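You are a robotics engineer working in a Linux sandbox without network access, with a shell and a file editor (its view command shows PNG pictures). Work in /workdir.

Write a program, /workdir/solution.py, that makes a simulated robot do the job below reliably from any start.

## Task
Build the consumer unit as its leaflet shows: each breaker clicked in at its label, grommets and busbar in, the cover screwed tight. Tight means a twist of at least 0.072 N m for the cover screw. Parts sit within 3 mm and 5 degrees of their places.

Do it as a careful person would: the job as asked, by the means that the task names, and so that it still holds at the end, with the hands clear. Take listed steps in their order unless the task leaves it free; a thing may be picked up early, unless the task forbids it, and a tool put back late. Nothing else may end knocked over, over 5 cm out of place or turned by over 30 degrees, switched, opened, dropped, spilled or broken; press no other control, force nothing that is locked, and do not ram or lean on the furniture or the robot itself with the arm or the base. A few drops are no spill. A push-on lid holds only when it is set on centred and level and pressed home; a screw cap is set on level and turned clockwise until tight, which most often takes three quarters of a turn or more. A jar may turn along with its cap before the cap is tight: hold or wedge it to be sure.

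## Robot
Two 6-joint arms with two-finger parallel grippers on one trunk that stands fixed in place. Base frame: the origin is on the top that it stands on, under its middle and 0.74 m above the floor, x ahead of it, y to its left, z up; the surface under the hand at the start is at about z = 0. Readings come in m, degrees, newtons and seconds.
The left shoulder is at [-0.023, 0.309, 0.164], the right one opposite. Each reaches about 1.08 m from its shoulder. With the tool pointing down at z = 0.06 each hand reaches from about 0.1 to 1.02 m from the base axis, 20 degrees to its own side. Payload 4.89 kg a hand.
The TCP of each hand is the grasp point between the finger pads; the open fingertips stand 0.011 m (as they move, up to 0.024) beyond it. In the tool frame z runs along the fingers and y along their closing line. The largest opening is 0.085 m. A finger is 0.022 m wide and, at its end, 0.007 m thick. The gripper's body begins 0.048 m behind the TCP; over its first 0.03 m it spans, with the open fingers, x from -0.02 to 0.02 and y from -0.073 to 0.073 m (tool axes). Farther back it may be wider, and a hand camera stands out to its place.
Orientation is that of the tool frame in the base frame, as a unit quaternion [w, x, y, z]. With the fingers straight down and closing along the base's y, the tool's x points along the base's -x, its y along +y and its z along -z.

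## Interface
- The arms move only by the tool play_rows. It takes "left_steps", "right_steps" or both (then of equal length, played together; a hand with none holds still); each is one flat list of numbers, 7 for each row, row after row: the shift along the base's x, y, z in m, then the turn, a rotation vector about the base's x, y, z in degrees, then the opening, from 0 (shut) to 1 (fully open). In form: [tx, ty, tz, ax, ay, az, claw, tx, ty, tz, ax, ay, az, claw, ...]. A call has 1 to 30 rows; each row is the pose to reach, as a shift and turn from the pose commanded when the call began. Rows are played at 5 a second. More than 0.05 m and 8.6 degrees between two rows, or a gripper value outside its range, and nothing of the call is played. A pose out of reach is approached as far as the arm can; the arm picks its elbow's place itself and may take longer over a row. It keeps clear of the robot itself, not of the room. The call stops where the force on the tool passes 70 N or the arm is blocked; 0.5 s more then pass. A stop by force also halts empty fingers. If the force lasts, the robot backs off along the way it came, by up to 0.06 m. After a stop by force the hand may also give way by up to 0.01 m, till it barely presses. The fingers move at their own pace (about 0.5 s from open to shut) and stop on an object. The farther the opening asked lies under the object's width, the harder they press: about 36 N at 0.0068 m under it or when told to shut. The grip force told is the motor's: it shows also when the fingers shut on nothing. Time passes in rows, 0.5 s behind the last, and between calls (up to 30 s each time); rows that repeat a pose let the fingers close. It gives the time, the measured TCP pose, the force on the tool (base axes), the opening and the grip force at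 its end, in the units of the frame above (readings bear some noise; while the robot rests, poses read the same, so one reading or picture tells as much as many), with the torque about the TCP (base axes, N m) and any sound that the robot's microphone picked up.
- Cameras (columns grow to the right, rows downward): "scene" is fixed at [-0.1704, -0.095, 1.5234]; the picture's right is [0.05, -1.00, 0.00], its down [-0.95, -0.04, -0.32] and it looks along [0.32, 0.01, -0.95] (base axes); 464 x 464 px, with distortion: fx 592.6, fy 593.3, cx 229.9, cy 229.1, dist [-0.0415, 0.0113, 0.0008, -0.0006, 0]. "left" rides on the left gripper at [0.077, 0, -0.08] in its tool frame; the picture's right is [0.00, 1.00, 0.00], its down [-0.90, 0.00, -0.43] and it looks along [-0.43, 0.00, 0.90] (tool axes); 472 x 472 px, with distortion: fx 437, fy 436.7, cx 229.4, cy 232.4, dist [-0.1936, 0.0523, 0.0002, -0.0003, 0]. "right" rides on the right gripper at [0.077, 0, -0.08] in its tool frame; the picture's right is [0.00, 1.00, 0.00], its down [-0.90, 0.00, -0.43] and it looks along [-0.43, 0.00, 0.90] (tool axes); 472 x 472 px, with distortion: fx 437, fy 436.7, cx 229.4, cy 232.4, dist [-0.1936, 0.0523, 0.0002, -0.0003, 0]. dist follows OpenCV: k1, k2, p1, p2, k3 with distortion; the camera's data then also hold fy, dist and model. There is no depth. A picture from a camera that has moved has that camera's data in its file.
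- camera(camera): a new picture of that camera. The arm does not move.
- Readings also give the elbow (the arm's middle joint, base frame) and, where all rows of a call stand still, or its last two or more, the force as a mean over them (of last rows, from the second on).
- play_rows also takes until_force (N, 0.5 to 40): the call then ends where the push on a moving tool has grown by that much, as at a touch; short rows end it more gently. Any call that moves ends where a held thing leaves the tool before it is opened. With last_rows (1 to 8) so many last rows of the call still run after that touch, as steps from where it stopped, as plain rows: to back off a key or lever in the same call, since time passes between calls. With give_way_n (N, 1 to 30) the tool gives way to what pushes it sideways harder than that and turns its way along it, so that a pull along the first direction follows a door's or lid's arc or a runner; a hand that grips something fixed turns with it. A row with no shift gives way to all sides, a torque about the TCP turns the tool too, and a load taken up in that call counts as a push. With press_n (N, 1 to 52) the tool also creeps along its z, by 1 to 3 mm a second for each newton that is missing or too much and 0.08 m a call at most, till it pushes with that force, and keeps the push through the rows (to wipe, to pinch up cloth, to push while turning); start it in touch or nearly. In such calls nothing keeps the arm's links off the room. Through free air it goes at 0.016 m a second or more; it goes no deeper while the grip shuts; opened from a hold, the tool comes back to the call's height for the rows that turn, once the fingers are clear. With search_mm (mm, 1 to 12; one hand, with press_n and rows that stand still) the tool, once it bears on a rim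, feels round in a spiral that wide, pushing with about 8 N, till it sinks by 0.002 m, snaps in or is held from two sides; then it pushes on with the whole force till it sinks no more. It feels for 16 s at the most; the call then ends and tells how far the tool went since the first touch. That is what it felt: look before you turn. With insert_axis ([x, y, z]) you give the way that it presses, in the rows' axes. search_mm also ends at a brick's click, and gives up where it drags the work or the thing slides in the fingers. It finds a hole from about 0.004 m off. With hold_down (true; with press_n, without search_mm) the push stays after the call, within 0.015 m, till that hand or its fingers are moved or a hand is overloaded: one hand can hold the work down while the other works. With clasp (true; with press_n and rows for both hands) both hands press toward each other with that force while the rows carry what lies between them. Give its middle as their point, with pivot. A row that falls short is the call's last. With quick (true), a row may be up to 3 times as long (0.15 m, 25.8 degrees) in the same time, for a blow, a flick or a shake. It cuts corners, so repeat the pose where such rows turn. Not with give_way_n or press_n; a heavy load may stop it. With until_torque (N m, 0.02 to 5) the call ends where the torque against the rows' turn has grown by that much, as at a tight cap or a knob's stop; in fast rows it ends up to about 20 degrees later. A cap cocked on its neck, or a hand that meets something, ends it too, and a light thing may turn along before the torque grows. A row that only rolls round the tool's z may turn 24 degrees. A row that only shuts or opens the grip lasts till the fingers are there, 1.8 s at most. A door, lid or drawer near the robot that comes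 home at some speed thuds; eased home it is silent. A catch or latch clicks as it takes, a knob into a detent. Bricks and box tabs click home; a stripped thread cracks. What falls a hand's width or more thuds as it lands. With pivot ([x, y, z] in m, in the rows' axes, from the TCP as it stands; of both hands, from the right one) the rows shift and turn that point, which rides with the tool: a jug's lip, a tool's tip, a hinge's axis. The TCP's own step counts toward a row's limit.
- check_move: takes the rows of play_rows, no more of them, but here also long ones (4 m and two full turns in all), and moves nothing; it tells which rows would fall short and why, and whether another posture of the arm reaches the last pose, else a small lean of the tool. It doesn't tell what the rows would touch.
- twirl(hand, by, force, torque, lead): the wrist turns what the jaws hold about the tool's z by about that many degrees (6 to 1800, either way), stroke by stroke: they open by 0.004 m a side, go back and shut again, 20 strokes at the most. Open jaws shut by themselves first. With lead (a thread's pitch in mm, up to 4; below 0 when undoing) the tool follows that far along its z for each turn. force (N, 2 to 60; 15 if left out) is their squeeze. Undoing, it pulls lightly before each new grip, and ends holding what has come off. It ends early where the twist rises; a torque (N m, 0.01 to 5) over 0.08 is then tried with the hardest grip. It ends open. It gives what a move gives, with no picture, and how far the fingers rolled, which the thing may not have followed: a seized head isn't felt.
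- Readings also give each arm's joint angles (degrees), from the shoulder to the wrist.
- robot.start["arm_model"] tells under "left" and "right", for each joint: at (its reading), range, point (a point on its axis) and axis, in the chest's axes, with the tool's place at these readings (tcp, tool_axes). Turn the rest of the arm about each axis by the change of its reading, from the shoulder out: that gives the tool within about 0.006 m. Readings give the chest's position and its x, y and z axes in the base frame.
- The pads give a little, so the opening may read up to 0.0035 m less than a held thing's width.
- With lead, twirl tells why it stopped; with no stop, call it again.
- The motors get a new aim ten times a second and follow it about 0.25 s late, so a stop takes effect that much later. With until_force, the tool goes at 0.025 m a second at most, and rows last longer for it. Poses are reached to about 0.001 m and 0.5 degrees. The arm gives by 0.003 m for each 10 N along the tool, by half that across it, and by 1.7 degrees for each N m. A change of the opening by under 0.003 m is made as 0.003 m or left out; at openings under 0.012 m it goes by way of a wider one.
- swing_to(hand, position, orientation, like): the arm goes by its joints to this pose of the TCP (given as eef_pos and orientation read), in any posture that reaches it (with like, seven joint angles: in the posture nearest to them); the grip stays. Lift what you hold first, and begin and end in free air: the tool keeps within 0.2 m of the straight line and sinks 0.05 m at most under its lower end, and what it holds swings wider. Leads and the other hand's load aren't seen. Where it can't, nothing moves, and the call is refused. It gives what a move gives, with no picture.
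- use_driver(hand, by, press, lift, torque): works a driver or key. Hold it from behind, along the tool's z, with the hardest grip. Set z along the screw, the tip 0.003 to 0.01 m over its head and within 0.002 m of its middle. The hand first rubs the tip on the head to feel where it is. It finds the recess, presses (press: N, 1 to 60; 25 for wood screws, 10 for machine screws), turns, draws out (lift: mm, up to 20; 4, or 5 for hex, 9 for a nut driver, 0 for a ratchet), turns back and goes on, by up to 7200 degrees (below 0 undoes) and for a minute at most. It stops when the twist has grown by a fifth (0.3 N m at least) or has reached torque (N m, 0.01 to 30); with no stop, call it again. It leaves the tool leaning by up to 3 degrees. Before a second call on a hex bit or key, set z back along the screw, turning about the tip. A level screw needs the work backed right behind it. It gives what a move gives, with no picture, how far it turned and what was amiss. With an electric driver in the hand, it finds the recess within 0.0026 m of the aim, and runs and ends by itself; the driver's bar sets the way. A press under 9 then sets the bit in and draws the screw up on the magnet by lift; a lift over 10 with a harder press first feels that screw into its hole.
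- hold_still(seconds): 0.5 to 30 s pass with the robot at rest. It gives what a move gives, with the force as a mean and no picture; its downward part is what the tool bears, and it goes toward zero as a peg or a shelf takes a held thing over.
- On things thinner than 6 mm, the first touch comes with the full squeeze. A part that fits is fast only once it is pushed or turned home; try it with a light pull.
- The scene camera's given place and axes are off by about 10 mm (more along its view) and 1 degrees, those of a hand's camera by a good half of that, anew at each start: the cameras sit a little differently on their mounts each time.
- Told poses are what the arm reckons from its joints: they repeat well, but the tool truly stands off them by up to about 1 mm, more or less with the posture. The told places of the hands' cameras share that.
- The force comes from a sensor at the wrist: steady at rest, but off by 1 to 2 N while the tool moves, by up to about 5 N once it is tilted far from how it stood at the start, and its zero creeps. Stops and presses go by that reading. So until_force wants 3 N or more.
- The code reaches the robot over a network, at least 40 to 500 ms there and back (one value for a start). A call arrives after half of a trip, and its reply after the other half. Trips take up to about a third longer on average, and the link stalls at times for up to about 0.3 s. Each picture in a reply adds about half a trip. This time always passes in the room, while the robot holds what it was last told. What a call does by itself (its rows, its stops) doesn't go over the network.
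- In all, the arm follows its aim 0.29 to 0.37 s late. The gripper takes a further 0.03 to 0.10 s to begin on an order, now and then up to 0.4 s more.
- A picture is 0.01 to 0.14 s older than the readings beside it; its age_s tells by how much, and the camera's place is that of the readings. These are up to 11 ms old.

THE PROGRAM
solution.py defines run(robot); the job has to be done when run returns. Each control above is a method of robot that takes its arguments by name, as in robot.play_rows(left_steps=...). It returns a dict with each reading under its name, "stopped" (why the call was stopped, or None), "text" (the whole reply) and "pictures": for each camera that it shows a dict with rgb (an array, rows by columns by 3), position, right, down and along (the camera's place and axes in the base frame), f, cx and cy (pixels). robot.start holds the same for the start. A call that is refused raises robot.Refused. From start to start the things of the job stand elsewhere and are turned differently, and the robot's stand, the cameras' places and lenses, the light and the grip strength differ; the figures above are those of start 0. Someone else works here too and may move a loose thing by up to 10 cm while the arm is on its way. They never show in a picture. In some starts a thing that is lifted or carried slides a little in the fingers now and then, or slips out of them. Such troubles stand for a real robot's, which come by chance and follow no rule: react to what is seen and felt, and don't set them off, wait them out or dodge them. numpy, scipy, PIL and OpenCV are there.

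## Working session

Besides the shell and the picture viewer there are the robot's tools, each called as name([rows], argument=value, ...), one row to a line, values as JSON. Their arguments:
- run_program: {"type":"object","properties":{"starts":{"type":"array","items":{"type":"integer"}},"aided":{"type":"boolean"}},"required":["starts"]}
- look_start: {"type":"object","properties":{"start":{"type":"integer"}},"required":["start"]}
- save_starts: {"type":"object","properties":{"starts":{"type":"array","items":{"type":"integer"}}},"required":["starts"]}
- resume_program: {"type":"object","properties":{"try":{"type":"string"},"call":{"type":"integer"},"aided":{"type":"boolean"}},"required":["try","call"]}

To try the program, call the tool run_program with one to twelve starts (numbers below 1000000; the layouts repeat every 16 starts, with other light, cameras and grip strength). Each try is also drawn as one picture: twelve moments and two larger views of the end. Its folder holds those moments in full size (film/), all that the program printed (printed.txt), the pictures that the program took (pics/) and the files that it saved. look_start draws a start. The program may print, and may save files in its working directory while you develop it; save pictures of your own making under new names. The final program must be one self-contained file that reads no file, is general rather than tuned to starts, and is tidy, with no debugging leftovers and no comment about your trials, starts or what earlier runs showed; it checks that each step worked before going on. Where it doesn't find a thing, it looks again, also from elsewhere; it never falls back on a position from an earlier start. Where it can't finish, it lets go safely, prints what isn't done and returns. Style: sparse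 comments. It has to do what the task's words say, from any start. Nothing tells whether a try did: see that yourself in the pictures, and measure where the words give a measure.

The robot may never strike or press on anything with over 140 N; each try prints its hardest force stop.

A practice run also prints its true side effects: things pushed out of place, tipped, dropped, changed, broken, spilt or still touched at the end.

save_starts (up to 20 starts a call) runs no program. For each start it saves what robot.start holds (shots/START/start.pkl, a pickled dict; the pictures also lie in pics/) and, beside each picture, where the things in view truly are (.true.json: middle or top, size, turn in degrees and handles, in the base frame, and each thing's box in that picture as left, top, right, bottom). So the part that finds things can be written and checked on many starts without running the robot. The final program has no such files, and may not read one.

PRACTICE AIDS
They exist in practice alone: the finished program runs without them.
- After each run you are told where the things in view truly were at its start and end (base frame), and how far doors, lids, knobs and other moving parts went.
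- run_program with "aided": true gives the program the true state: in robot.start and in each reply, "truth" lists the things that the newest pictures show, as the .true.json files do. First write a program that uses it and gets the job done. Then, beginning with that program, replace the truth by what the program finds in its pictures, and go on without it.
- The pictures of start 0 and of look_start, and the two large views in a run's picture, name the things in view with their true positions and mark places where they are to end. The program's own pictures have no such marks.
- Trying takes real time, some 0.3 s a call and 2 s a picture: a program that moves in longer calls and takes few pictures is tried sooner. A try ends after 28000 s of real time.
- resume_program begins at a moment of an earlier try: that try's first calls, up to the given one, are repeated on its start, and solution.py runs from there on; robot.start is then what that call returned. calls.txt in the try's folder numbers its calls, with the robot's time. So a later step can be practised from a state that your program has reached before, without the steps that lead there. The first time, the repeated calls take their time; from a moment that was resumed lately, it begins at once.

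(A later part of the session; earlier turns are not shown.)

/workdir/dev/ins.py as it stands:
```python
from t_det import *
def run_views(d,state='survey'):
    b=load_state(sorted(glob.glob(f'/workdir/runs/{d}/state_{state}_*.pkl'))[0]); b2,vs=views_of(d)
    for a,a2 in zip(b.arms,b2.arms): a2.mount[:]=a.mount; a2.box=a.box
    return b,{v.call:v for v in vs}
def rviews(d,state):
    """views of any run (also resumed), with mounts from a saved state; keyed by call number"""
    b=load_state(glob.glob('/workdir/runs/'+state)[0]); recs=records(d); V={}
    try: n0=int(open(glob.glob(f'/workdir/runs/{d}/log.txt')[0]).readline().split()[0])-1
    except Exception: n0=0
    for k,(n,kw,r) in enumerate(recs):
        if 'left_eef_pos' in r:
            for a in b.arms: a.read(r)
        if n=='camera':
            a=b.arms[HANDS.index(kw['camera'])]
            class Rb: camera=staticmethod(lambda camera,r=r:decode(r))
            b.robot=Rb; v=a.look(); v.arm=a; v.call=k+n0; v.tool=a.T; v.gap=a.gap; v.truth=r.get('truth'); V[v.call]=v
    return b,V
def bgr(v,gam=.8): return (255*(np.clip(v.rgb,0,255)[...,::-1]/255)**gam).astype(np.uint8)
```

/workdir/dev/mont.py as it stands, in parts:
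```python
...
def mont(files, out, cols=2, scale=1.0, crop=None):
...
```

```bash
cd /workdir/dev && cut -c1-220 ../runs/016_start12/notes.txt; grep search_mm ../runs/016_start12/log.txt | cut -c150-500; python3 - <<'E'
from ins import *
b,V=rviews('016_start12','014_start12/state_held*'); vs=list(V.values())
ims=[bgr(v) for v in vs]
mont([i[250:410,175:275] for i in ims[:-1]]+[ims[-1][100:260,175:275]],'/workdir/v/a.png',11,1.45)
E
```

```text
351 probe (0.5, -0.4) True [0.82, -1.11, 1.63] [0.6, -0.2, 0.9]
352   press 6 0 None [1.32, -0.91, 1.23] [-1.3, -0.7, 11.6] chest axes: [[1.0, 0.0, 0.0001], [0.0, 1.0, 0.0], [-0.0001, 0.0, 1.0]]
356 probe (0.5, -0.4) True [0.12, -0.61, 1.03] [-0.8, -0.3, 0.4]
357   press 10 0 None [0.82, 0.19, 0.43] [-2.0, 0.6, 12.1] chest axes: [[1.0, 0.0, 0.0001], [0.0, 1.0, 0.0], [-0.0001, 0.0, 1.0]]
361 probe (-1.3, 0.2) True [-0.78, 0.09, 0.63] [0.4, 0.2, 1.3]
362   press 6 0 None [-0.78, 0.39, 0.23] [-0.6, -0.2, 6.5] chest axes: [[1.0, 0.0, 0.0001], [0.0, 1.0, 0.0], [-0.0001, 0.0, 1.0]]
366 probe (0.5, -0.4) True [0.92, 0.49, 0.13] [0.3, 0.6, 1.9]
367   press 6 2 stopped in row 6 (right hand): it sank and bears again, or is held from two sides; the com [-0.7, 3.8, -8.9] [1.5, 0.2, 0.5] stopped in row 6 (right hand): it sank and bears again, or is held from two sid
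371 probe (2, 0) True [2.82, -0.61, 0.33] [-0.1, 0.1, 0.4]
372   press 6 3 stopped in row 6 (right hand): it sank and bears again, or is held from two sides; the com [3.3, -2.4, -8.9] [-0.2, -0.2, 1.1] stopped in row 6 (right hand): it sank and bears again, or is held from two s
376 probe (-1, -2) False [-0.8, -2.0, -8.9] [-0.2, -0.6, 1.6]
377   press 6 3 None [1.5, -0.9, -8.8] [-0.2, 0.2, 1.8] chest axes: [[1.0, 0.0, 0.0], [0.0, 1.0, 0.0], [0.0, 0.0, 1.0]]
381 probe (0, 3) True [0.3, 3.4, -8.4] [0.1, -0.3, 1.1]
382   press 6 4 None [1.3, 2.4, -8.9] [0.5, 0.6, 6.4] chest axes: [[1.0, 0.0, 0.0001], [0.0, 1.0, 0.0], [-0.0001, 0.0, 1.0]]
386 probe (0, 0) False [0.0, 0.6, -8.8] [0.0, 0.1, 1.6]
387   press 6 2 None [-2.1, -0.6, -8.9] [1.3, -0.7, 5.3] chest axes: [[1.0, 0.0, 0.0001], [0.0, 1.0, 0.0], [-0.0001, 0.0, 1.0]]
389 eased [-1.8, -0.5, -8.1] [0.6, 0.2, -0.2]
395 {'name': 'cover screw', 'centre': [0.182, 0.401, 0.003], 'size': [0.009, 0.009, 0.018], 'y
ow 6 (right hand): it sank and bears again, or is held from two sides; the commanded pose is now the measured one
ow 6 (right hand): it sank and bears again, or is held from two sides; the commanded pose is now the measured one
```

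View /workdir/v/a.png

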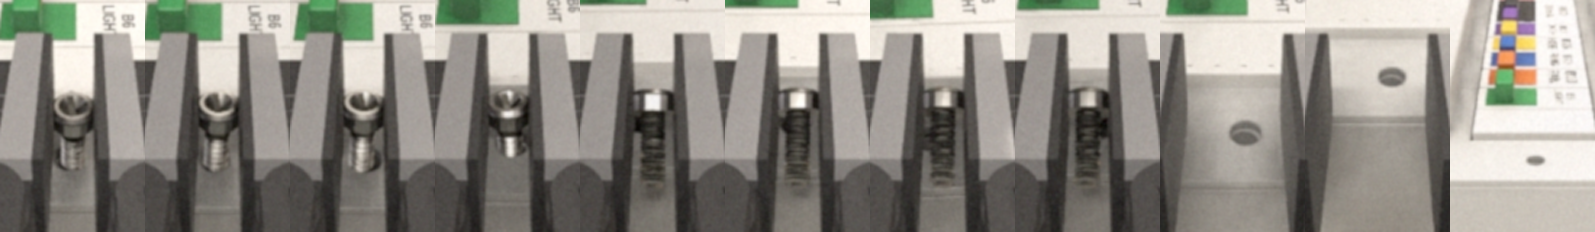

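```bash
cd /workdir; ls; wc -l src/*.py dev/*.py; cat dev/mk.sh; cat src/a_geom.py
```

```text
dev
pics
runs
shots
solution.py
src
start0
v
   161 src/a_geom.py
   165 src/b_shapes.py
   219 src/c_view.py
   180 src/d_room.py
   225 src/e_find.py
   101 src/f_parts.py
   126 src/g_arm.py
   138 src/h_bench.py
    96 src/i_plan.py
   104 src/j_work.py
    34 dev/cal0.py
    38 dev/e1.py
     7 dev/e2.py
    16 dev/e3.py
    15 dev/e4.py
    18 dev/e5.py
    35 dev/fake.py
    23 dev/fitself.py
    19 dev/ins.py
    20 dev/lib.py
    19 dev/m2.py
    21 dev/m3.py
    49 dev/measure.py
    60 dev/models_p.py
    16 dev/mont.py
    53 dev/rec.py
    36 dev/replay.py
     9 dev/show.py
    10 dev/t_cal.py
    25 dev/t_det.py
    23 dev/t_det2.py
    37 dev/t_det3.py
    17 dev/t_foot.py
    16 dev/t_inv.py
    30 dev/t_plan.py
    16 dev/t_screw.py
    18 dev/t_screw2.py
    23 dev/t_screw3.py
    13 dev/t_screw4.py
    19 dev/t_sfit.py
    13 dev/t_strip.py
    18 dev/t_sweep.py
     6 dev/t_v.py
    37 dev/t_why.py
    21 dev/t_x.py
    15 dev/tab.py
    37 dev/vis0.py
    47 dev/x0.py
    15 dev/x5.py
  2459 total
#!/bin/bash
cd /workdir
cat src/*.py dev/rec.py "$@" > solution.py
python3 -c "import ast;ast.parse(open('solution.py').read())"
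import functools
import itertools
import math

import cv2
import numpy as np
from scipy import ndimage
from scipy.optimize import linear_sum_assignment
from scipy.spatial.transform import Rotation

MM = 0.001
X, Y, Z = np.eye(3)
DOWN = np.diag([-1.0, 1.0, -1.0])
HANDS = ("left", "right")


# ---------------------------------------------------------------- geometry

def rx(deg):
    c, s = math.cos(math.radians(deg)), math.sin(math.radians(deg))
    return np.array([[1, 0, 0], [0, c, -s], [0, s, c]])


def ry(deg):
    c, s = math.cos(math.radians(deg)), math.sin(math.radians(deg))
    return np.array([[c, 0, s], [0, 1, 0], [-s, 0, c]])


def rz(deg):
    c, s = math.cos(math.radians(deg)), math.sin(math.radians(deg))
    return np.array([[c, -s, 0], [s, c, 0], [0, 0, 1]])


def pose(p=(0, 0, 0), R=None):
    T = np.eye(4)
    T[:3, 3] = p
    if R is not None:
        T[:3, :3] = R
    return T


def shift(x=0.0, y=0.0, z=0.0):
    return pose((x, y, z))


def turn(R):
    return pose(R=R)


def inv(T):
    return pose(-T[:3, :3].T @ T[:3, 3], T[:3, :3].T)


def carry(T, points):
    return np.asarray(points) @ T[:3, :3].T + T[:3, 3]


def from_rotvec(v):
    return cv2.Rodrigues(np.asarray(v, float))[0]


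def rotvec(R):
    return Rotation.from_matrix(R).as_rotvec()


def apart(A, B):
    """Distance (m) and angle (degrees) between two poses."""
    cos = (np.trace(A[:3, :3].T @ B[:3, :3]) - 1) / 2
    return float(np.linalg.norm(A[:3, 3] - B[:3, 3])), math.degrees(math.acos(min(1, max(-1, cos))))


def blend(A, B, t):
    v = rotvec(B[:3, :3] @ A[:3, :3].T)
    return pose(A[:3, 3] + t * (B[:3, 3] - A[:3, 3]), from_rotvec(t * v) @ A[:3, :3])


def line(A, B, step=0.02, angle=6.0):
    d, a = apart(A, B)
    n = max(1, math.ceil(max(d / step, a / angle)))
    return [blend(A, B, (k + 1) / n) for k in range(n)]


def unit(v):
    v = np.asarray(v, float)
    return v / np.maximum(np.linalg.norm(v, axis=-1, keepdims=True), 1e-12)


def wrap(deg):
    return (deg + 180) % 360 - 180


def heading(v):
    return math.degrees(math.atan2(v[1], v[0]))


def aiming(z, y):
    """The rotation with this z axis and, as nearly as may be, this y axis."""
    z = unit(z)
    x = unit(np.cross(y, z))
    return np.c_[x, np.cross(z, x), z]


# ---------------------------------------------------------------- the arms

UPPER, FORE, SIDE, WRIST, HAND, SHOULDER_Z = 0.425, 0.392, 0.134, 0.1, 0.242, 0.164
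FULL_GAP = 0.085


def tip_reach(gap):
    """How far the fingertips stand beyond the TCP at this opening."""
    return math.sqrt(0.0567 ** 2 - (gap / 2 - 0.0055) ** 2) - 0.032


class Chain:
    """Kinematics of one arm; the right one is the left one mirrored."""

    def __init__(self, model, chest):
        self.base = (np.array(model["point"][0]) + chest) * [1, 1, 0]
        self.mirror = np.diag([1.0, np.sign(self.base[1]), 1.0])
        self.limits = np.delete(np.array(model["range"]), 2, 0)

    def frames(self, q):
        R1 = rz(-q[0])
        side = -R1[:, 1]
        shoulder = SHOULDER_Z * Z
        elbow = shoulder + UPPER * R1 @ ry(q[1])[:, 2]
        wrist = elbow + FORE * R1 @ ry(q[1] + q[2])[:, 2]
        Rw = R1 @ ry(q[1] + q[2] - q[3])
        R = Rw @ rx(q[4] - 90) @ rz(q[5]) @ DOWN
        tcp = wrist + SIDE * side + WRIST * Rw[:, 0] + HAND * R[:, 2]
        M = self.mirror
        T = pose(M @ tcp + self.base, M @ R @ M)
        return T, M @ side, M @ shoulder + self.base, M @ elbow + self.base, M @ wrist + self.base, M @ Rw[:, 0]

    def fk(self, q):
        return self.frames(q)[0]

    def ik(self, T, flipped=False, margin=3.0):
        M = self.mirror
        R = M @ T[:3, :3] @ M
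        w = M @ (T[:3, 3] - self.base) - HAND * R[:, 2]
        r = math.hypot(w[0], w[1])
        if r < SIDE + 0.004:
            return None
        q1 = wrap(-heading(w) - math.degrees(math.asin(SIDE / r)))
        Q = rz(q1) @ R @ DOWN
        lean = -math.degrees(math.asin(min(1, max(-1, Q[1, 2]))))
        pitch, roll = math.degrees(math.atan2(Q[0, 2], Q[2, 2])), math.degrees(math.atan2(Q[1, 0], Q[1, 1]))
        if flipped:
            lean, pitch, roll = 180 - lean, pitch + 180, roll + 180
        v = rz(q1) @ w - WRIST * ry(pitch)[:, 0] - SHOULDER_Z * Z
        cos = (v[0] ** 2 + v[2] ** 2 - UPPER ** 2 - FORE ** 2) / (2 * UPPER * FORE)
        if abs(cos) >= 1:
            return None
        bend = math.acos(cos)
        q2 = math.degrees(math.atan2(v[0], v[2]) - math.atan2(FORE * math.sin(bend), UPPER + FORE * cos))
        q3 = math.degrees(bend)
        q = np.array([q1, wrap(q2), q3, wrap(q2 + q3 - pitch - 103) + 103, wrap(lean + 90), wrap(roll)])
        if (q < self.limits[:, 0] + margin).any() or (q > self.limits[:, 1] - margin).any():
            return None
        return q
```

```bash
cd /workdir; cat src/g_arm.py src/j_work.py
```

```text
# ---------------------------------------------------------------- moving and looking

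class Trouble(Exception):
    """A step didn't work out."""


PARKED = np.array([100.0, -25, 70, 45, 90, 0])
CAMERA_LEAN = 25.5


class Arm:
    def __init__(self, bench, name):
        start = bench.robot.start
        self.bench, self.name = bench, name
        self.chain = Chain(start["arm_model"][name], np.array(start["chest position"]))
        self.read(start)
        self.opening = min(self.gap, FULL_GAP)
        self.mount, self.load, self.box = np.eye(4), None, None
        self.lens = inv(self.T) @ View(start["pictures"][name], self.mount).told

    def read(self, reply):
        w, x, y, z = reply[self.name + "_orientation"]
        self.T = pose(reply[self.name + "_eef_pos"], Rotation.from_quat([x, y, z, w]).as_matrix())
        self.q = np.delete(np.array(reply[self.name + "_joint angles"], float), 2)
        self.gap, self.force = reply[self.name + "_finger_gap"], np.array(reply[self.name + "_ft_force"])

    @property
    def other(self):
        return next(arm for arm in self.bench.arms if arm is not self)

    def call(self, tool, **arguments):
        reply = getattr(self.bench.robot, tool)(**arguments)
        for arm in self.bench.arms:
            arm.read(reply)
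        return reply

    def rows(self, poses):
        claw = min(1.0, self.opening / FULL_GAP)
        return {self.name + "_steps": [float(v) for T in poses for v in (
            *(T[:3, 3] - self.T[:3, 3]), *np.degrees(rotvec(T[:3, :3] @ self.T[:3, :3].T)), claw)]}

    def play(self, poses, **options):
        """Plays TCP poses as rows, till they end or one call is stopped; gives the last reply."""
        while True:
            n = next((k for k, T in enumerate(poses[:30]) if apart(self.T, T)[1] > 165), 30)
            part, poses = poses[:n], poses[n:]
            reply = self.call("play_rows", **self.rows(part), **options)
            if reply["stopped"] or not poses or apart(self.T, part[-1])[0] > 0.008:
                return reply

    def follow(self, poses):
        reply = self.play(poses + poses[-1:])
        far, angle = apart(self.T, poses[-1])
        if reply["stopped"] or far > 0.008 or angle > 3:
            raise Trouble(reply["stopped"] or f"the {self.name} hand fell short")

    def straight(self, T, step=0.02):
        self.follow(line(self.T, T, step))

    def grip(self, opening):
        self.opening = opening
        return self.play([self.T] * 3)

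    def reaches(self, poses):
        return "every row is in reach" in self.bench.robot.check_move(**self.rows(poses))

    def space(self, gap=None, load=None, without=(), floor=0.0, other=None):
        things = [t for t in self.bench.obstacles() if t not in without]
        balls = None if load is None else moved(load.T, part_balls(load.shape))
        other = arm_things(self.other.chain, PARKED if other is None else other)
        return Space(self.chain, things, other, self.gap if gap is None else gap, balls, floor)

    def travel(self, q):
        """Goes to a posture, above all that may stand on the table."""
        if q is not PARKED and effort(self.other.q, PARKED) > 0.03:
            self.other.travel(PARKED)
        gap = self.gap if self.load else max(self.gap, self.opening)
        way = route(self.space(gap, self.load, floor=self.bench.floor, other=self.other.q), self.q, q)
        if way is None:
            raise Trouble(f"there is no free way for the {self.name} arm")
        poses = []
        for a, b in zip(way, way[1:]):
            fine = [self.chain.fk(a + (b - a) * t) for t in np.linspace(0, 1, 41)]
            steps = np.array([apart(A, B) for A, B in zip(fine, fine[1:])]) / [0.04, 7.5]
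            along = np.r_[0, np.cumsum(steps.max(1) + 1e-9)]
            marks = np.interp(np.linspace(0, along[-1], math.ceil(along[-1]) + 1), along, np.linspace(0, 1, 41))
            poses += [self.chain.fk(a + (b - a) * t) for t in marks]
        self.follow(poses[1:])

    def screens(self, q, other):
        return arm_things(self.chain, q)[:5] + arm_things(self.other.chain, other) + MAST

    def look(self):
        picture = self.bench.robot.camera(camera=self.name)["pictures"][self.name]
        fingers = Thing("fingers", finger_shape(self.gap), self.T)
        return View(picture, self.mount, [fingers] + self.screens(self.q, self.other.q))

    def outlook(self, target, distance, angles, others=()):
        """The handiest posture for a view of target, of these (heading, lean, cost); None if there is none."""
        options, space = [], self.space(floor=self.bench.floor)
        for yaw, lean, cost in angles:
            R = rz(yaw) @ ry(CAMERA_LEAN - lean) @ DOWN
            T = pose(target - distance * R @ self.lens[:3, 2] - R @ self.lens[:3, 3], R)
            T[2, 3] = max(T[2, 3], self.bench.floor + 0.026)
            q = self.chain.ik(T, margin=8)
            if q is not None:
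                options.append((cost + effort(q, self.q), q, carry(T, self.lens[:3, 3])))
        for _, q, eye in sorted(options, key=lambda o: o[0]):
            if (space.gaps(q) >= WAY_MARGINS).all() and in_sight(eye, target[None], [*self.screens(q, PARKED), *others])[0]:
                return q
        return None

    def look_at(self, target, distance, angles, others=()):
        q = self.outlook(np.asarray(target, float), distance, angles, others)
        if q is None:
            return None
        self.opening = FULL_GAP
        self.travel(q)
        return self.look()


def angles(leans, yaws=range(-180, 180, 15)):
    """Camera headings and leans; each later lean is less welcome."""
    return [(yaw, lean, 0.4 * k) for k, lean in enumerate(leans) for yaw in yaws]


# ---------------------------------------------------------------- taking and placing

IN_HAND = spread((2, 0.5, 2), (0.3, 3, 0.3))
FIXED = spread((1.5, 1.5, 0.7), (0.15, 0.15, 0.3))


class Work:
    def __init__(self, bench):
        self.bench = bench

    def locate(self, part, views, sigma=spread((6, 6, 0.4), (0.4, 0.4, 5))):
        T, score, count = fit(part.shape, part.T, views, sigma, reaches=(14, 8, 4, 3, 2, 2), others=self.bench.besides(part), slack=0)
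        note("locate", part.name, score, count, (T - part.T)[:3, 3] / MM, apart(T, part.T)[1])
        return T if score > 0.5 and count > 20 else None

    def take(self, part, move):
        arm, grip = move.arm, move.grip
        arm.opening = grip.opening
        arm.travel(arm.chain.ik(approach(part.T @ grip.T)))
        T = self.locate(part, [arm.look()])
        if T is None:
            raise Trouble("not there")
        part.T = T
        tool = part.T @ grip.T
        arm.straight(tool @ shift(z=-0.06))
        reply = arm.play(line(arm.T, tool, 0.005) + [tool], until_force=6)
        note("down", reply["stopped"], (arm.T - tool)[:3, 3] / MM, apart(arm.T, tool)[1])
        arm.grip(0)
        note("gap", arm.gap, grip.width)
        arm.load = Thing("load", part.shape, inv(grip.T))
        self.bench.things.remove(part)
        arm.straight(hoist(part.shape, part.T, tool))

    def in_hand(self, arm, view):
        T, score, count = fit(arm.load.shape, arm.T @ arm.load.T, [view], IN_HAND, arm.T[:3, :3], (10, 6, 4, 3, 2, 2), pivot=arm.T[:3, 3], slack=0)
        held = inv(arm.T) @ T
        note("in hand", score, count, (held - arm.load.T)[:3, 3] / MM, np.degrees(rotvec(held[:3, :3] @ arm.load.T[:3, :3].T)))
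        arm.load.T = held

    def box_from(self, arm, view):
        bench = self.bench
        others = [t for t in bench.things if t is not bench.box] + ([Thing("load", arm.load.shape, arm.T @ arm.load.T)] if arm.load else [])
        T, score, count = fit(BASE, arm.box, [view], FIXED, reaches=(8, 5, 3, 2), others=others, slack=0)
        note("box", score, count, (inv(arm.box) @ T)[:3, 3] / MM, np.degrees(rotvec((inv(arm.box) @ T)[:3, :3])))
        return T

    def let_go(self, part, move):
        arm = move.arm
        part.T = arm.T @ arm.load.T
        arm.grip(move.grip.opening)
        arm.load = None
        arm.straight(approach(arm.T))
        self.bench.things.append(part)

    def set_down(self, part, move):
        arm = move.arm
        arm.travel(arm.chain.ik(hoist(part.shape, move.target, move.target @ move.grip.T)))
        self.in_hand(arm, arm.look())
        tool = move.target @ inv(arm.load.T)
        arm.straight(shift(z=0.008) @ tool)
        reply = arm.play(line(arm.T, shift(z=-0.006) @ tool, 0.001), until_force=3)
        note("set", reply["stopped"], (arm.T - tool)[:3, 3] / MM, arm.force)
        self.let_go(part, move)

    def seat(self, part, move, way, force):
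        arm = move.arm
        goal = arm.box @ shift(way[0][0]) @ move.target
        arm.travel(arm.chain.ik(hoist(part.shape, goal, goal @ move.grip.T)))
        view = arm.look()
        self.in_hand(arm, view)
        box = self.box_from(arm, view)
        at = lambda *p: box @ shift(*p) @ move.target @ inv(arm.load.T)
        off = lambda: ((inv(box) @ arm.T @ arm.load.T - move.target)[:3, 3] / MM, np.degrees(rotvec((inv(box) @ arm.T @ arm.load.T @ inv(move.target))[:3, :3])))
        for p in way:
            reply = arm.play(line(arm.T, at(*p), 0.005) + [at(*p)], until_force=5)
            note("way", p, bool(reply["stopped"]), *off(), arm.force)
            if reply["stopped"]:
                break
        else:
            reply = arm.play(line(arm.T, at(0, 0, -0.003), 0.002), until_force=5)
            note("touch", bool(reply["stopped"]), *off(), arm.force)
        for f in force:
            reply = arm.play([arm.T] * 8, press_n=f, insert_axis=[0, 0, -1])
            note("press", f, reply["stopped"], *off(), arm.force, reply["text"].split("\n")[-1] if "chest" not in reply["text"].split("\n")[-1] else "")
        arm.play([shift(z=0.00034 * arm.force[2]) @ arm.T] * 2)
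        note("eased", *off(), arm.force)
        self.in_hand(arm, arm.look())
        self.let_go(part, move)
        view = arm.look()
        box = self.box_from(arm, view)
        T, score, count = fit(part.shape, box @ move.target, [view], spread((2, 2, 3), (2, 2, 2)), others=self.bench.besides(part), slack=0)
        note("seated", score, count, (inv(box) @ T - move.target)[:3, 3] / MM, np.degrees(rotvec((inv(box) @ T @ inv(move.target))[:3, :3])))
        part.T = self.bench.box.T @ move.target

    def install(self, part, way, force):
        while True:
            move = Planner(self.bench, part).next_move()
            note("plan", part.name, move.arm.name, move.final, move.cost)
            self.take(part, move)
            if move.final:
                return self.seat(part, move, way, force)
            self.set_down(part, move)
```

```bash
cd /workdir; cat src/b_shapes.py src/c_view.py
```

```text
# ---------------------------------------------------------------- shapes (sizes in mm)

PAINT = {
    "white": (225, 222, 215), "black": (45, 45, 45), "grey": (105, 105, 108), "steel": (150, 148, 145),
    "wood": (205, 165, 110), "copper": (175, 105, 55), "red": (190, 35, 35), "orange": (225, 105, 35),
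    "yellow": (230, 185, 40), "green": (35, 140, 65), "blue": (40, 85, 175), "purple": (110, 65, 160),
}


def box(paint, x, y, z, rounded=False, solid=True):
    """A block or an upright cylinder; a side is a (low, high) pair or a half width."""
    ends = np.array([sorted(s) if isinstance(s, tuple) else (-s, s) for s in (x, y, z)], float) * MM
    return ends[:, 0], ends[:, 1], paint, rounded, solid


def rod(paint, x, y, r, z, solid=True):
    return box(paint, (x - r, x + r), (y - r, y + r), z, True, solid)


def patch(paint, x, y, z):
    return box(paint, x, y, (z - 0.4, z + 0.02), solid=False)


def spot(paint, x, y, r, z):
    return rod(paint, x, y, r, (z - 0.4, z + 0.02), solid=False)


class Shape:
    def __init__(self, pieces, step=3.0):
        self.lo, self.hi = np.array([p[0] for p in pieces]), np.array([p[1] for p in pieces])
        self.colour = np.array([PAINT[p[2]] for p in pieces], float)
        self.paint = np.array([list(PAINT).index(p[2]) for p in pieces])
        self.round = np.array([p[3] for p in pieces])
        self.solid = np.array([p[4] for p in pieces])
        self.mid, self.half = (self.lo + self.hi) / 2, (self.hi - self.lo) / 2
        self.bounds = np.array([self.lo.min(0), self.hi.max(0)])
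        self.centre = self.bounds.mean(0)
        self.corners = np.array([c for k in np.flatnonzero(self.solid)
                                 for c in itertools.product(*zip(self.lo[k], self.hi[k]))])
        self.step = step * MM
        self.points, self.tangents = self.trace_edges()

    def paint_at(self, points):
        d = np.abs(points[:, None] - self.mid)
        in_circle = np.hypot(d[..., 0], d[..., 1]) < self.half[:, 0]
        inside = (d < self.half).all(-1) & (in_circle | ~self.round)
        last = len(self.lo) - 1 - inside[:, ::-1].argmax(1)
        return np.where(inside.any(1), self.paint[last], -1)

    def trace_edges(self):
        """Points on the creases and paint borders, with their directions."""
        rows = []
        for mid, half, rounded in zip(self.mid, self.half, self.round):
            if rounded:
                for a in np.linspace(0, 360, max(10, int(9 * half[0] / self.step)), endpoint=False):
                    R = rz(a)
                    rows += [(mid + half[0] * R[:, 0] + s * half[2] * Z, R[:, 1], R[:, 0], Z) for s in (-1, 1)]
                continue
            for t, u, v in ((X, Y, Z), (Y, Z, X), (Z, X, Y)):
                length = 2 * half @ t
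                n = max(1, round(length / self.step)) if length > 1.5 * MM else 0
                rows += [(mid + ((k + 0.5) / n - 0.5) * length * t + (a * u + b * v) * half, t, u, v)
                         for k in range(n) for a in (-1, 1) for b in (-1, 1)]
        P, T, U, V = np.array(rows).transpose(1, 0, 2)
        around = np.array([self.paint_at(P + 0.15 * MM * (a * U + b * V))
                           for a, b in ((1, 1), (1, -1), (-1, -1), (-1, 1))])
        filled = (around >= 0).sum(0)
        top = np.sort(around, 0)
        real = (filled % 2 == 1) | ((filled == 2) & (top[2] != top[3]))
        _, first = np.unique(np.round(np.c_[P / (0.2 * MM), np.abs(T)][real]), axis=0, return_index=True)
        return P[real][first], T[real][first]

    def outline(self, eye):
        """The edge points, and the sides of the cylinders as seen from eye."""
        P, T = [self.points], [self.tangents]
        for k in np.flatnonzero(self.round & (self.half[:, 2] > MM)):
            side = unit(np.cross(Z, eye - self.mid[k])) * self.half[k, 0]
            n = max(2, round(2 * self.half[k, 2] / self.step))
            axis = self.mid[k] + np.outer((2 * np.arange(n) + 1) / n - 1, Z * self.half[k, 2])
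            P += [axis + side, axis - side]
            T += [np.tile(Z, (2 * n, 1))]
        return np.concatenate(P), np.concatenate(T)

    def cast(self, eye, rays):
        """For each ray: how far it gets (in ray lengths), the piece it meets and that face's axis."""
        rays = np.where(np.abs(rays) < 1e-9, 1e-9, rays)[:, None]
        a, b = (self.lo - eye) / rays, (self.hi - eye) / rays
        near, far = np.minimum(a, b), np.maximum(a, b)
        if self.round.any():
            o, d = (eye - self.mid[self.round])[:, :2], rays[..., :2]
            dd, od = (d * d).sum(-1), (o * d).sum(-1)
            disc = od ** 2 - dd * ((o * o).sum(-1) - self.half[self.round, 0] ** 2)
            root = np.where(disc > 0, np.sqrt(np.abs(disc)), -dd)
            near[:, self.round, :2] = ((-od - root) / dd)[..., None]
            far[:, self.round, :2] = ((-od + root) / dd)[..., None]
        enter = near.max(-1)
        enter = np.where((enter < far.min(-1)) & (enter > 0), enter, np.inf)
        piece = enter.argmin(1)
        n = np.arange(len(piece))
        return enter[n, piece], np.where(np.isfinite(enter[n, piece]), piece, -1), near[n, piece].argmax(-1)


class Thing:
    def __init__(self, name, shape, T):
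        self.name, self.shape, self.T = name, shape, T

    @property
    def middle(self):
        return carry(self.T, self.shape.centre)


# Each part's frame is the one it has in the finished unit: x along the rail, y to the far wall, z up.

def breaker_shape(ways, paint):
    w = 9 * ways - 0.25
    pieces = [box("white", w, 41, (4.5, 45.5)), box("white", w, 22.1, (45.5, 70.7))]
    pieces += [box("white", w, (s * 17.7, s * 41), (0, 4.5)) for s in (-1, 1)]
    if paint:
        pieces += [patch(paint, w - 1.5, (-19, 1), 70.7), box(paint, w - 2.5, (-14.6, -8.2), (70.7, 80))]
        for x in (np.arange(ways) - (ways - 1) / 2) * 18:
            pieces += [spot("black", x, s * 29.3, 2.8, 45.8) for s in (-1, 1)]
            pieces += [patch("black", (x - 3.7, x + 3.7), (-36.7, -33.3), 45.5)]
    return Shape(pieces)


def base_shape():
    far = (72, 74.9)
    pieces = [box("wood", 135.8, 84.9, (0, 11.3)), box("white", 115.9, 74.9, (11.3, 14.2)),
              box("white", 115.9, (-74.9, -72), (14.2, 82)), box("white", 115.9, far, (14.2, 54)),
              box("steel", 90.3, 17.3, (14.2, 21.7))]
    for s in (-1, 1):
        pieces += [box("white", (s * 113, s * 115.9), 74.9, (14.2, 82)),
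                   box("white", (s * 90.3, s * 115.9), 10, (14.2, 82)), spot("black", s * 104, 0, 2.5, 82),
                   box("white", (s * 14.1, s * 45.9), far, (54, 82)),
                   box("white", (s * 74.1, s * 115.9), far, (54, 82))]
    pieces += [patch("grey", (k * 25 - 6, k * 25 + 6), 2.5, 21.7) for k in range(-3, 4)]
    return Shape(pieces, 6)


def cover_shape():
    pieces = []
    for s in (-1, 1):
        pieces += [box("white", 115.9, (s * 23.3, s * 74.8), (0, 2.6)),
                   box("white", (s * 90.7, s * 115.9), 23.3, (0, 2.6)),
                   box("white", 86.9, (s * 31.4, s * 42.5), (2.6, 17.8)), spot("black", s * 104, 0, 2.9, 2.6)]
    return Shape(pieces + [patch("yellow", (-52, 92), (-68.9, -49), 2.6)], 6)


BASE, COVER = base_shape(), cover_shape()
GROMMET = Shape([box("black", 13.7, 1.8, (3, 30.2))]
                + [box("black", 17, (s * 1.8, s * 4.5), (0, 30.2)) for s in (-1, 1)], 2)
BUSBAR = Shape([box("grey", 52.8, 4.4, (9.5, 13.9)), box("grey", 10.7, 4, (13.9, 26.6))]
               + [box("copper", (x - 3, x + 3), 1, (0, 9.5)) for x in range(-45, 46, 18)], 2.5)
SCREW = Shape([rod("steel", 0, 0, 4.45, (0, 3.2)), rod("steel", 0, 0, 2.4, (-14, 0))], 1.2)
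RACK = Shape([box("wood", 170, 16, (0, 14)), patch("copper", (45.5, 154.5), 2.2, 14)]
             + [patch("copper", (x - 18, x + 18), 5, 14) for x in (-140, -80, -20)], 6)
HOLDER = Shape([box("wood", 39.8, 13.9, (0, 16))] + [spot("black", x, 0, 2.5, 16) for x in (-20, 20)], 4)
BLOCK = Shape([box("wood", 52.4, 35, (0, 69.9)), spot("black", 0, 0, 4, 69.9)], 5)
DRIVER = Shape([rod("steel", 0, 0, 3.2, (0, 90)), rod("black", 0, 0, 12, (90, 114)), box("red", 3.9, (-31, 20), (98.3, 106)),
                box("black", 21.1, 12.8, (126, 191)), box("yellow", 19.8, 19.8, (114, 219.2)),
                patch("black", 5.1, 1, 219.2), patch("black", 1, 5.1, 219.2)], 3)
LEAFLET = Shape([box("white", 210.5, (0, 312), (-3, 0))], 10)
LEAFLET_BULK = Shape([box("white", 213, (-5, 318), (-190, 0))], 1000)


# ---------------------------------------------------------------- pictures and pose fitting

class View:
    """One picture. mount is the correction of the told camera pose, shared by a hand's pictures."""

    def __init__(self, picture, mount, hides=()):
        self.rgb = cv2.GaussianBlur(np.asarray(picture["rgb"], np.float32), (0, 0), 0.6)
        self.f = np.array([picture["f"], picture.get("fy", picture["f"])])
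        self.c = np.array([picture["cx"], picture["cy"]])
        self.dist = np.array(picture.get("dist", np.zeros(5)), float)
        u, _, vt = np.linalg.svd(np.c_[picture["right"], picture["down"], picture["along"]])
        self.told = pose(picture["position"], u @ vt)
        self.mount, self.hides = mount, list(hides)
        self.size = np.array(self.rgb.shape[1::-1])
        slopes = np.linalg.norm(self.rgb[:, 2:] - self.rgb[:, :-2], axis=2) / 2
        self.grain = 0.4 + float(np.percentile(slopes, 35))

    @property
    def T(self):
        return self.told @ self.mount

    def project(self, points):
        T = self.T
        c = (points - T[:3, 3]) @ T[:3, :3]
        depth = np.maximum(c[..., 2], 1e-4)
        x, y = np.clip(c[..., 0] / depth, -1.1, 1.1), np.clip(c[..., 1] / depth, -1.1, 1.1)
        k1, k2, p1, p2, k3 = self.dist
        r = x * x + y * y
        s = 1 + r * (k1 + r * (k2 + r * k3))
        bent = np.stack([x * s + 2 * p1 * x * y + p2 * (r + 2 * x * x),
                         y * s + 2 * p2 * x * y + p1 * (r + 2 * y * y)], -1)
        return bent * self.f + self.c

    def rays(self, uv):
        flat = cv2.undistortPoints(((uv - self.c) / self.f).reshape(-1, 1, 2), np.eye(3), self.dist).reshape(-1, 2)
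        return unit(np.c_[flat, np.ones(len(flat))]) @ self.T[:3, :3].T

    def sample(self, uv):
        uv = np.asarray(uv, np.float32).reshape(len(uv), -1, 2)
        return cv2.remap(self.rgb, uv, None, cv2.INTER_LINEAR, borderMode=cv2.BORDER_REPLICATE)

    def frames(self, points):
        """Whether the patch that these points span reaches into the picture."""
        uv = self.project(points)
        return bool((uv.max(0) > 0).all() and (uv.min(0) < self.size).all())

    def sees(self, points, others=(), border=4):
        uv = self.project(points)
        free = ((uv > border) & (uv < self.size - 1 - border)).all(1)
        free[free] = in_sight(self.T[:3, 3], points[free], [*self.hides, *others])
        return free


def in_sight(eye, points, things):
    free = np.ones(len(points), bool)
    for thing in things:
        if not free.any():
            break
        back = inv(thing.T)
        source = carry(back, eye)
        rays = carry(back, points[free]) - source
        radius = np.linalg.norm(thing.shape.bounds[1] - thing.shape.centre)
        if np.linalg.norm(np.cross(unit(rays), thing.shape.centre - source), axis=1).min() < radius:
            free[free] = thing.shape.cast(source, rays)[0] > 1 - 0.5 * MM / np.linalg.norm(rays, axis=1)
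    return free


class Edges:
    """The edges of a shape that a view should show, and the steps in the picture near them."""

    def __init__(self, shape, T, view, others=()):
        self.view = view
        eye = carry(inv(T), view.T[:3, 3])
        P, along = shape.outline(eye)
        keep = view.sees(carry(T, P), others)
        P, along = P[keep], along[keep]
        across = np.cross(unit(P - eye), along)
        far = np.linalg.norm(P - eye, axis=1)
        keep = (shape.cast(eye, P - eye)[0] > 1 - 0.4 * MM / far) & (np.linalg.norm(across, axis=1) > 0.25)
        P, along = P[keep], along[keep]
        pixel = unit(across[keep]) * far[keep, None] / view.f[0]
        pieces, faces = [], []
        for offset in (-2.2, -0.6, 0.6, 2.2):
            _, piece, axis = shape.cast(eye, P + offset * pixel - eye)
            pieces.append(piece)
            faces.append(np.where(piece < 0, -1, 3 * shape.paint[piece] + axis))
        lone = (faces[0] == faces[1]) & (faces[2] == faces[3])
        change = (shape.colour[pieces[2]] - shape.colour[pieces[1]]) * ((pieces[1] >= 0) & (pieces[2] >= 0))[:, None]
        plain = faces[1] == faces[2]
        self.P, self.along, self.pixel = P[lone], along[lone], pixel[lone]
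        self.change = (unit(change) * (np.linalg.norm(change, axis=1) > 150)[:, None])[lone]
        self.weight = np.where(plain, 0.4, 1.0)[lone]

    def __len__(self):
        return len(self.P)

    def search(self, T, reach):
        view, P = self.view, carry(T, self.P)
        self.uv = view.project(P)
        along = unit(view.project(carry(T, self.P + 0.2 * MM * self.along)) - self.uv)
        normal = np.c_[-along[:, 1], along[:, 0]]
        side = view.project(carry(T, self.P + self.pixel)) - self.uv
        self.normal = normal * np.where((normal * side).sum(1) < 0, -1, 1)[:, None]
        s = np.arange(-reach - 1.25, reach + 1.3, 0.5)
        grid = self.uv[:, None] + s[:, None] * self.normal[:, None]
        profile = sum(view.sample(grid + k * along[:, None]) for k in (-1.2, 0, 1.2)) / 3
        slope = (profile[:, 3:] - profile[:, :-3]) / 1.5
        signed = np.maximum((slope * self.change[:, None]).sum(-1), 0)
        g = np.where(self.change.any(1)[:, None], signed, np.linalg.norm(slope, axis=-1))
        a, b, c = g[:, :-2], g[:, 1:-1], g[:, 2:]
        peak = (b >= a) & (b > c)
        self.at = s[2:-3] + 0.25 + 0.25 * (a - c) / np.where(peak, a - 2 * b + c, -np.inf)
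        b = b * peak
        self.strength = b ** 2 / (b ** 2 + (2.5 * view.grain) ** 2 + 0.1 * b.max(1, keepdims=True) ** 2)
        return self

    def pin(self, T):
        """Keeps only the steps that lie on the edges in this pose."""
        self.search(T, 2)
        miss, good, _, _ = self.match(T, 1.6)
        self.at, self.strength = miss[:, None], (good / self.weight)[:, None]
        return self

    def match(self, T, width):
        """Misses in pixels, their weights, the points, and how the misses change as the points move."""
        P = carry(T, self.P)
        uv = self.view.project(P)
        miss = self.at - ((uv - self.uv) * self.normal).sum(1)[:, None]
        good = self.strength / (1 + (miss / width) ** 2) ** 2
        n, best = np.arange(len(P)), good.argmax(1)
        slope = np.stack([((self.view.project(P + 1e-5 * e) - uv) * self.normal).sum(1) for e in (X, Y, Z)], 1)
        return miss[n, best], good[n, best] * self.weight, P, slope / 1e-5


def nudge(T, x, pivot, axes):
    R = from_rotvec(axes @ x[3:])
    return pose(pivot + R @ (T[:3, 3] - pivot) + axes @ x[:3], R @ T[:3, :3])


def twist_rows(P, slope, pivot, axes):
    return np.c_[slope @ axes, np.cross(P - pivot, slope) @ axes]


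def spread(mm, deg):
    return np.r_[np.multiply(mm, MM), np.radians(deg)]


ON_TABLE = spread((20, 20, 1.0), (0.4, 0.4, 20))


def fit(shape, T0, views, sigma=ON_TABLE, axes=np.eye(3), reaches=(6, 4, 2.5, 2), others=(), pivot=None, slack=0.7):
    """The pose near T0 at which the shape's edges lie on the pictures', the share that do, and their count.

    Each picture may have been taken some slack (mm) off its told place."""
    pivot = carry(T0, shape.centre) if pivot is None else pivot
    views = [v for v in views if v.frames(carry(T0, shape.corners))]
    sigma = np.r_[sigma, np.full(3 * len(views), slack * MM + 1e-6)]
    x, T, seen = np.zeros(len(sigma)), T0, []

    def shown(i):
        return pose(x[6 + 3 * i:9 + 3 * i]) @ T

    for k, reach in enumerate(reaches):
        if k % 2 == 0:
            seen = [(i, e) for i, e in enumerate(Edges(shape, T, v, others) for v in views) if len(e)]
        for i, e in seen:
            e.search(shown(i), reach)
        for width in (0.8, 0.55, 0.4):
            H, b = np.diag(sigma ** -2.0), -x / sigma ** 2
            for i, e in seen:
                miss, w, P, slope = e.match(shown(i), width * reach)
                J, own = np.c_[twist_rows(P, slope, pivot + axes @ x[:3], axes), slope], np.r_[:6, 6 + 3 * i:9 + 3 * i]
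                H[np.ix_(own, own)] += J.T @ (J * w[:, None])
                b[own] += J.T @ (miss * w)
            x = x + np.linalg.solve(H, b)
            T = nudge(T0, x[:6], pivot, axes)
    count = sum(e.weight.sum() for _, e in seen)
    return T, sum(e.match(shown(i), 1.6)[1].sum() for i, e in seen) / max(count, 1), count


def tones(shape, T, views, others=()):
    """The colour that each paint shows on the shape's upper faces, and what lies around it, per picture."""
    found = []
    for view in views:
        uv = view.project(carry(T, shape.corners))
        low, high = np.maximum(uv.min(0) - 8, 2), np.minimum(uv.max(0) + 8, view.size - 3)
        if (high - low < 10).any():
            continue
        step = max(1, math.sqrt((high - low).prod() / 3000))
        uv = np.stack(np.meshgrid(*(np.arange(a, b, step) for a, b in zip(low, high))), -1).reshape(-1, 2)
        eye, rays = view.T[:3, 3], view.rays(uv)
        depth, piece, axis = shape.cast(carry(inv(T), eye), rays @ T[:3, :3])
        depth = np.where(piece < 0, np.linalg.norm(carry(T, shape.centre) - eye), depth)
        clear = view.sees(eye + rays * depth[:, None], others) & ((piece < 0) | (axis == np.abs(T[2, :3]).argmax()))
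        colours, paint = view.sample(uv)[:, 0], np.where(piece < 0, -1, shape.paint[piece])
        names = [*PAINT, "around"]
        found.append({names[k]: np.median(colours[clear & (paint == k)], 0) + 1
                      for k in set(paint) if (clear & (paint == k)).sum() * step ** 2 >= 20})
    return found


def contrast(seen, a, b):
    """The log ratio of two paints' colours; None where no picture shows both."""
    ratios = [np.log(t[a] / t[b]) for t in seen if a in t and b in t]
    return np.median(ratios, 0) if ratios else None


def tint(ratio):
    hue = ratio - ratio.mean()
    return np.r_[hue / max(0.3, np.linalg.norm(hue)), 0.5 * np.clip(ratio.mean(), -1.5, 0)]


def unlikeness(ratio, paint):
    """How far a colour, given as a log ratio to white, is from a paint."""
    if ratio is None:
        return 1.0
    return float(np.linalg.norm(tint(ratio) - tint(0.6 * np.log(np.divide(PAINT[paint], PAINT["white"])))))
```

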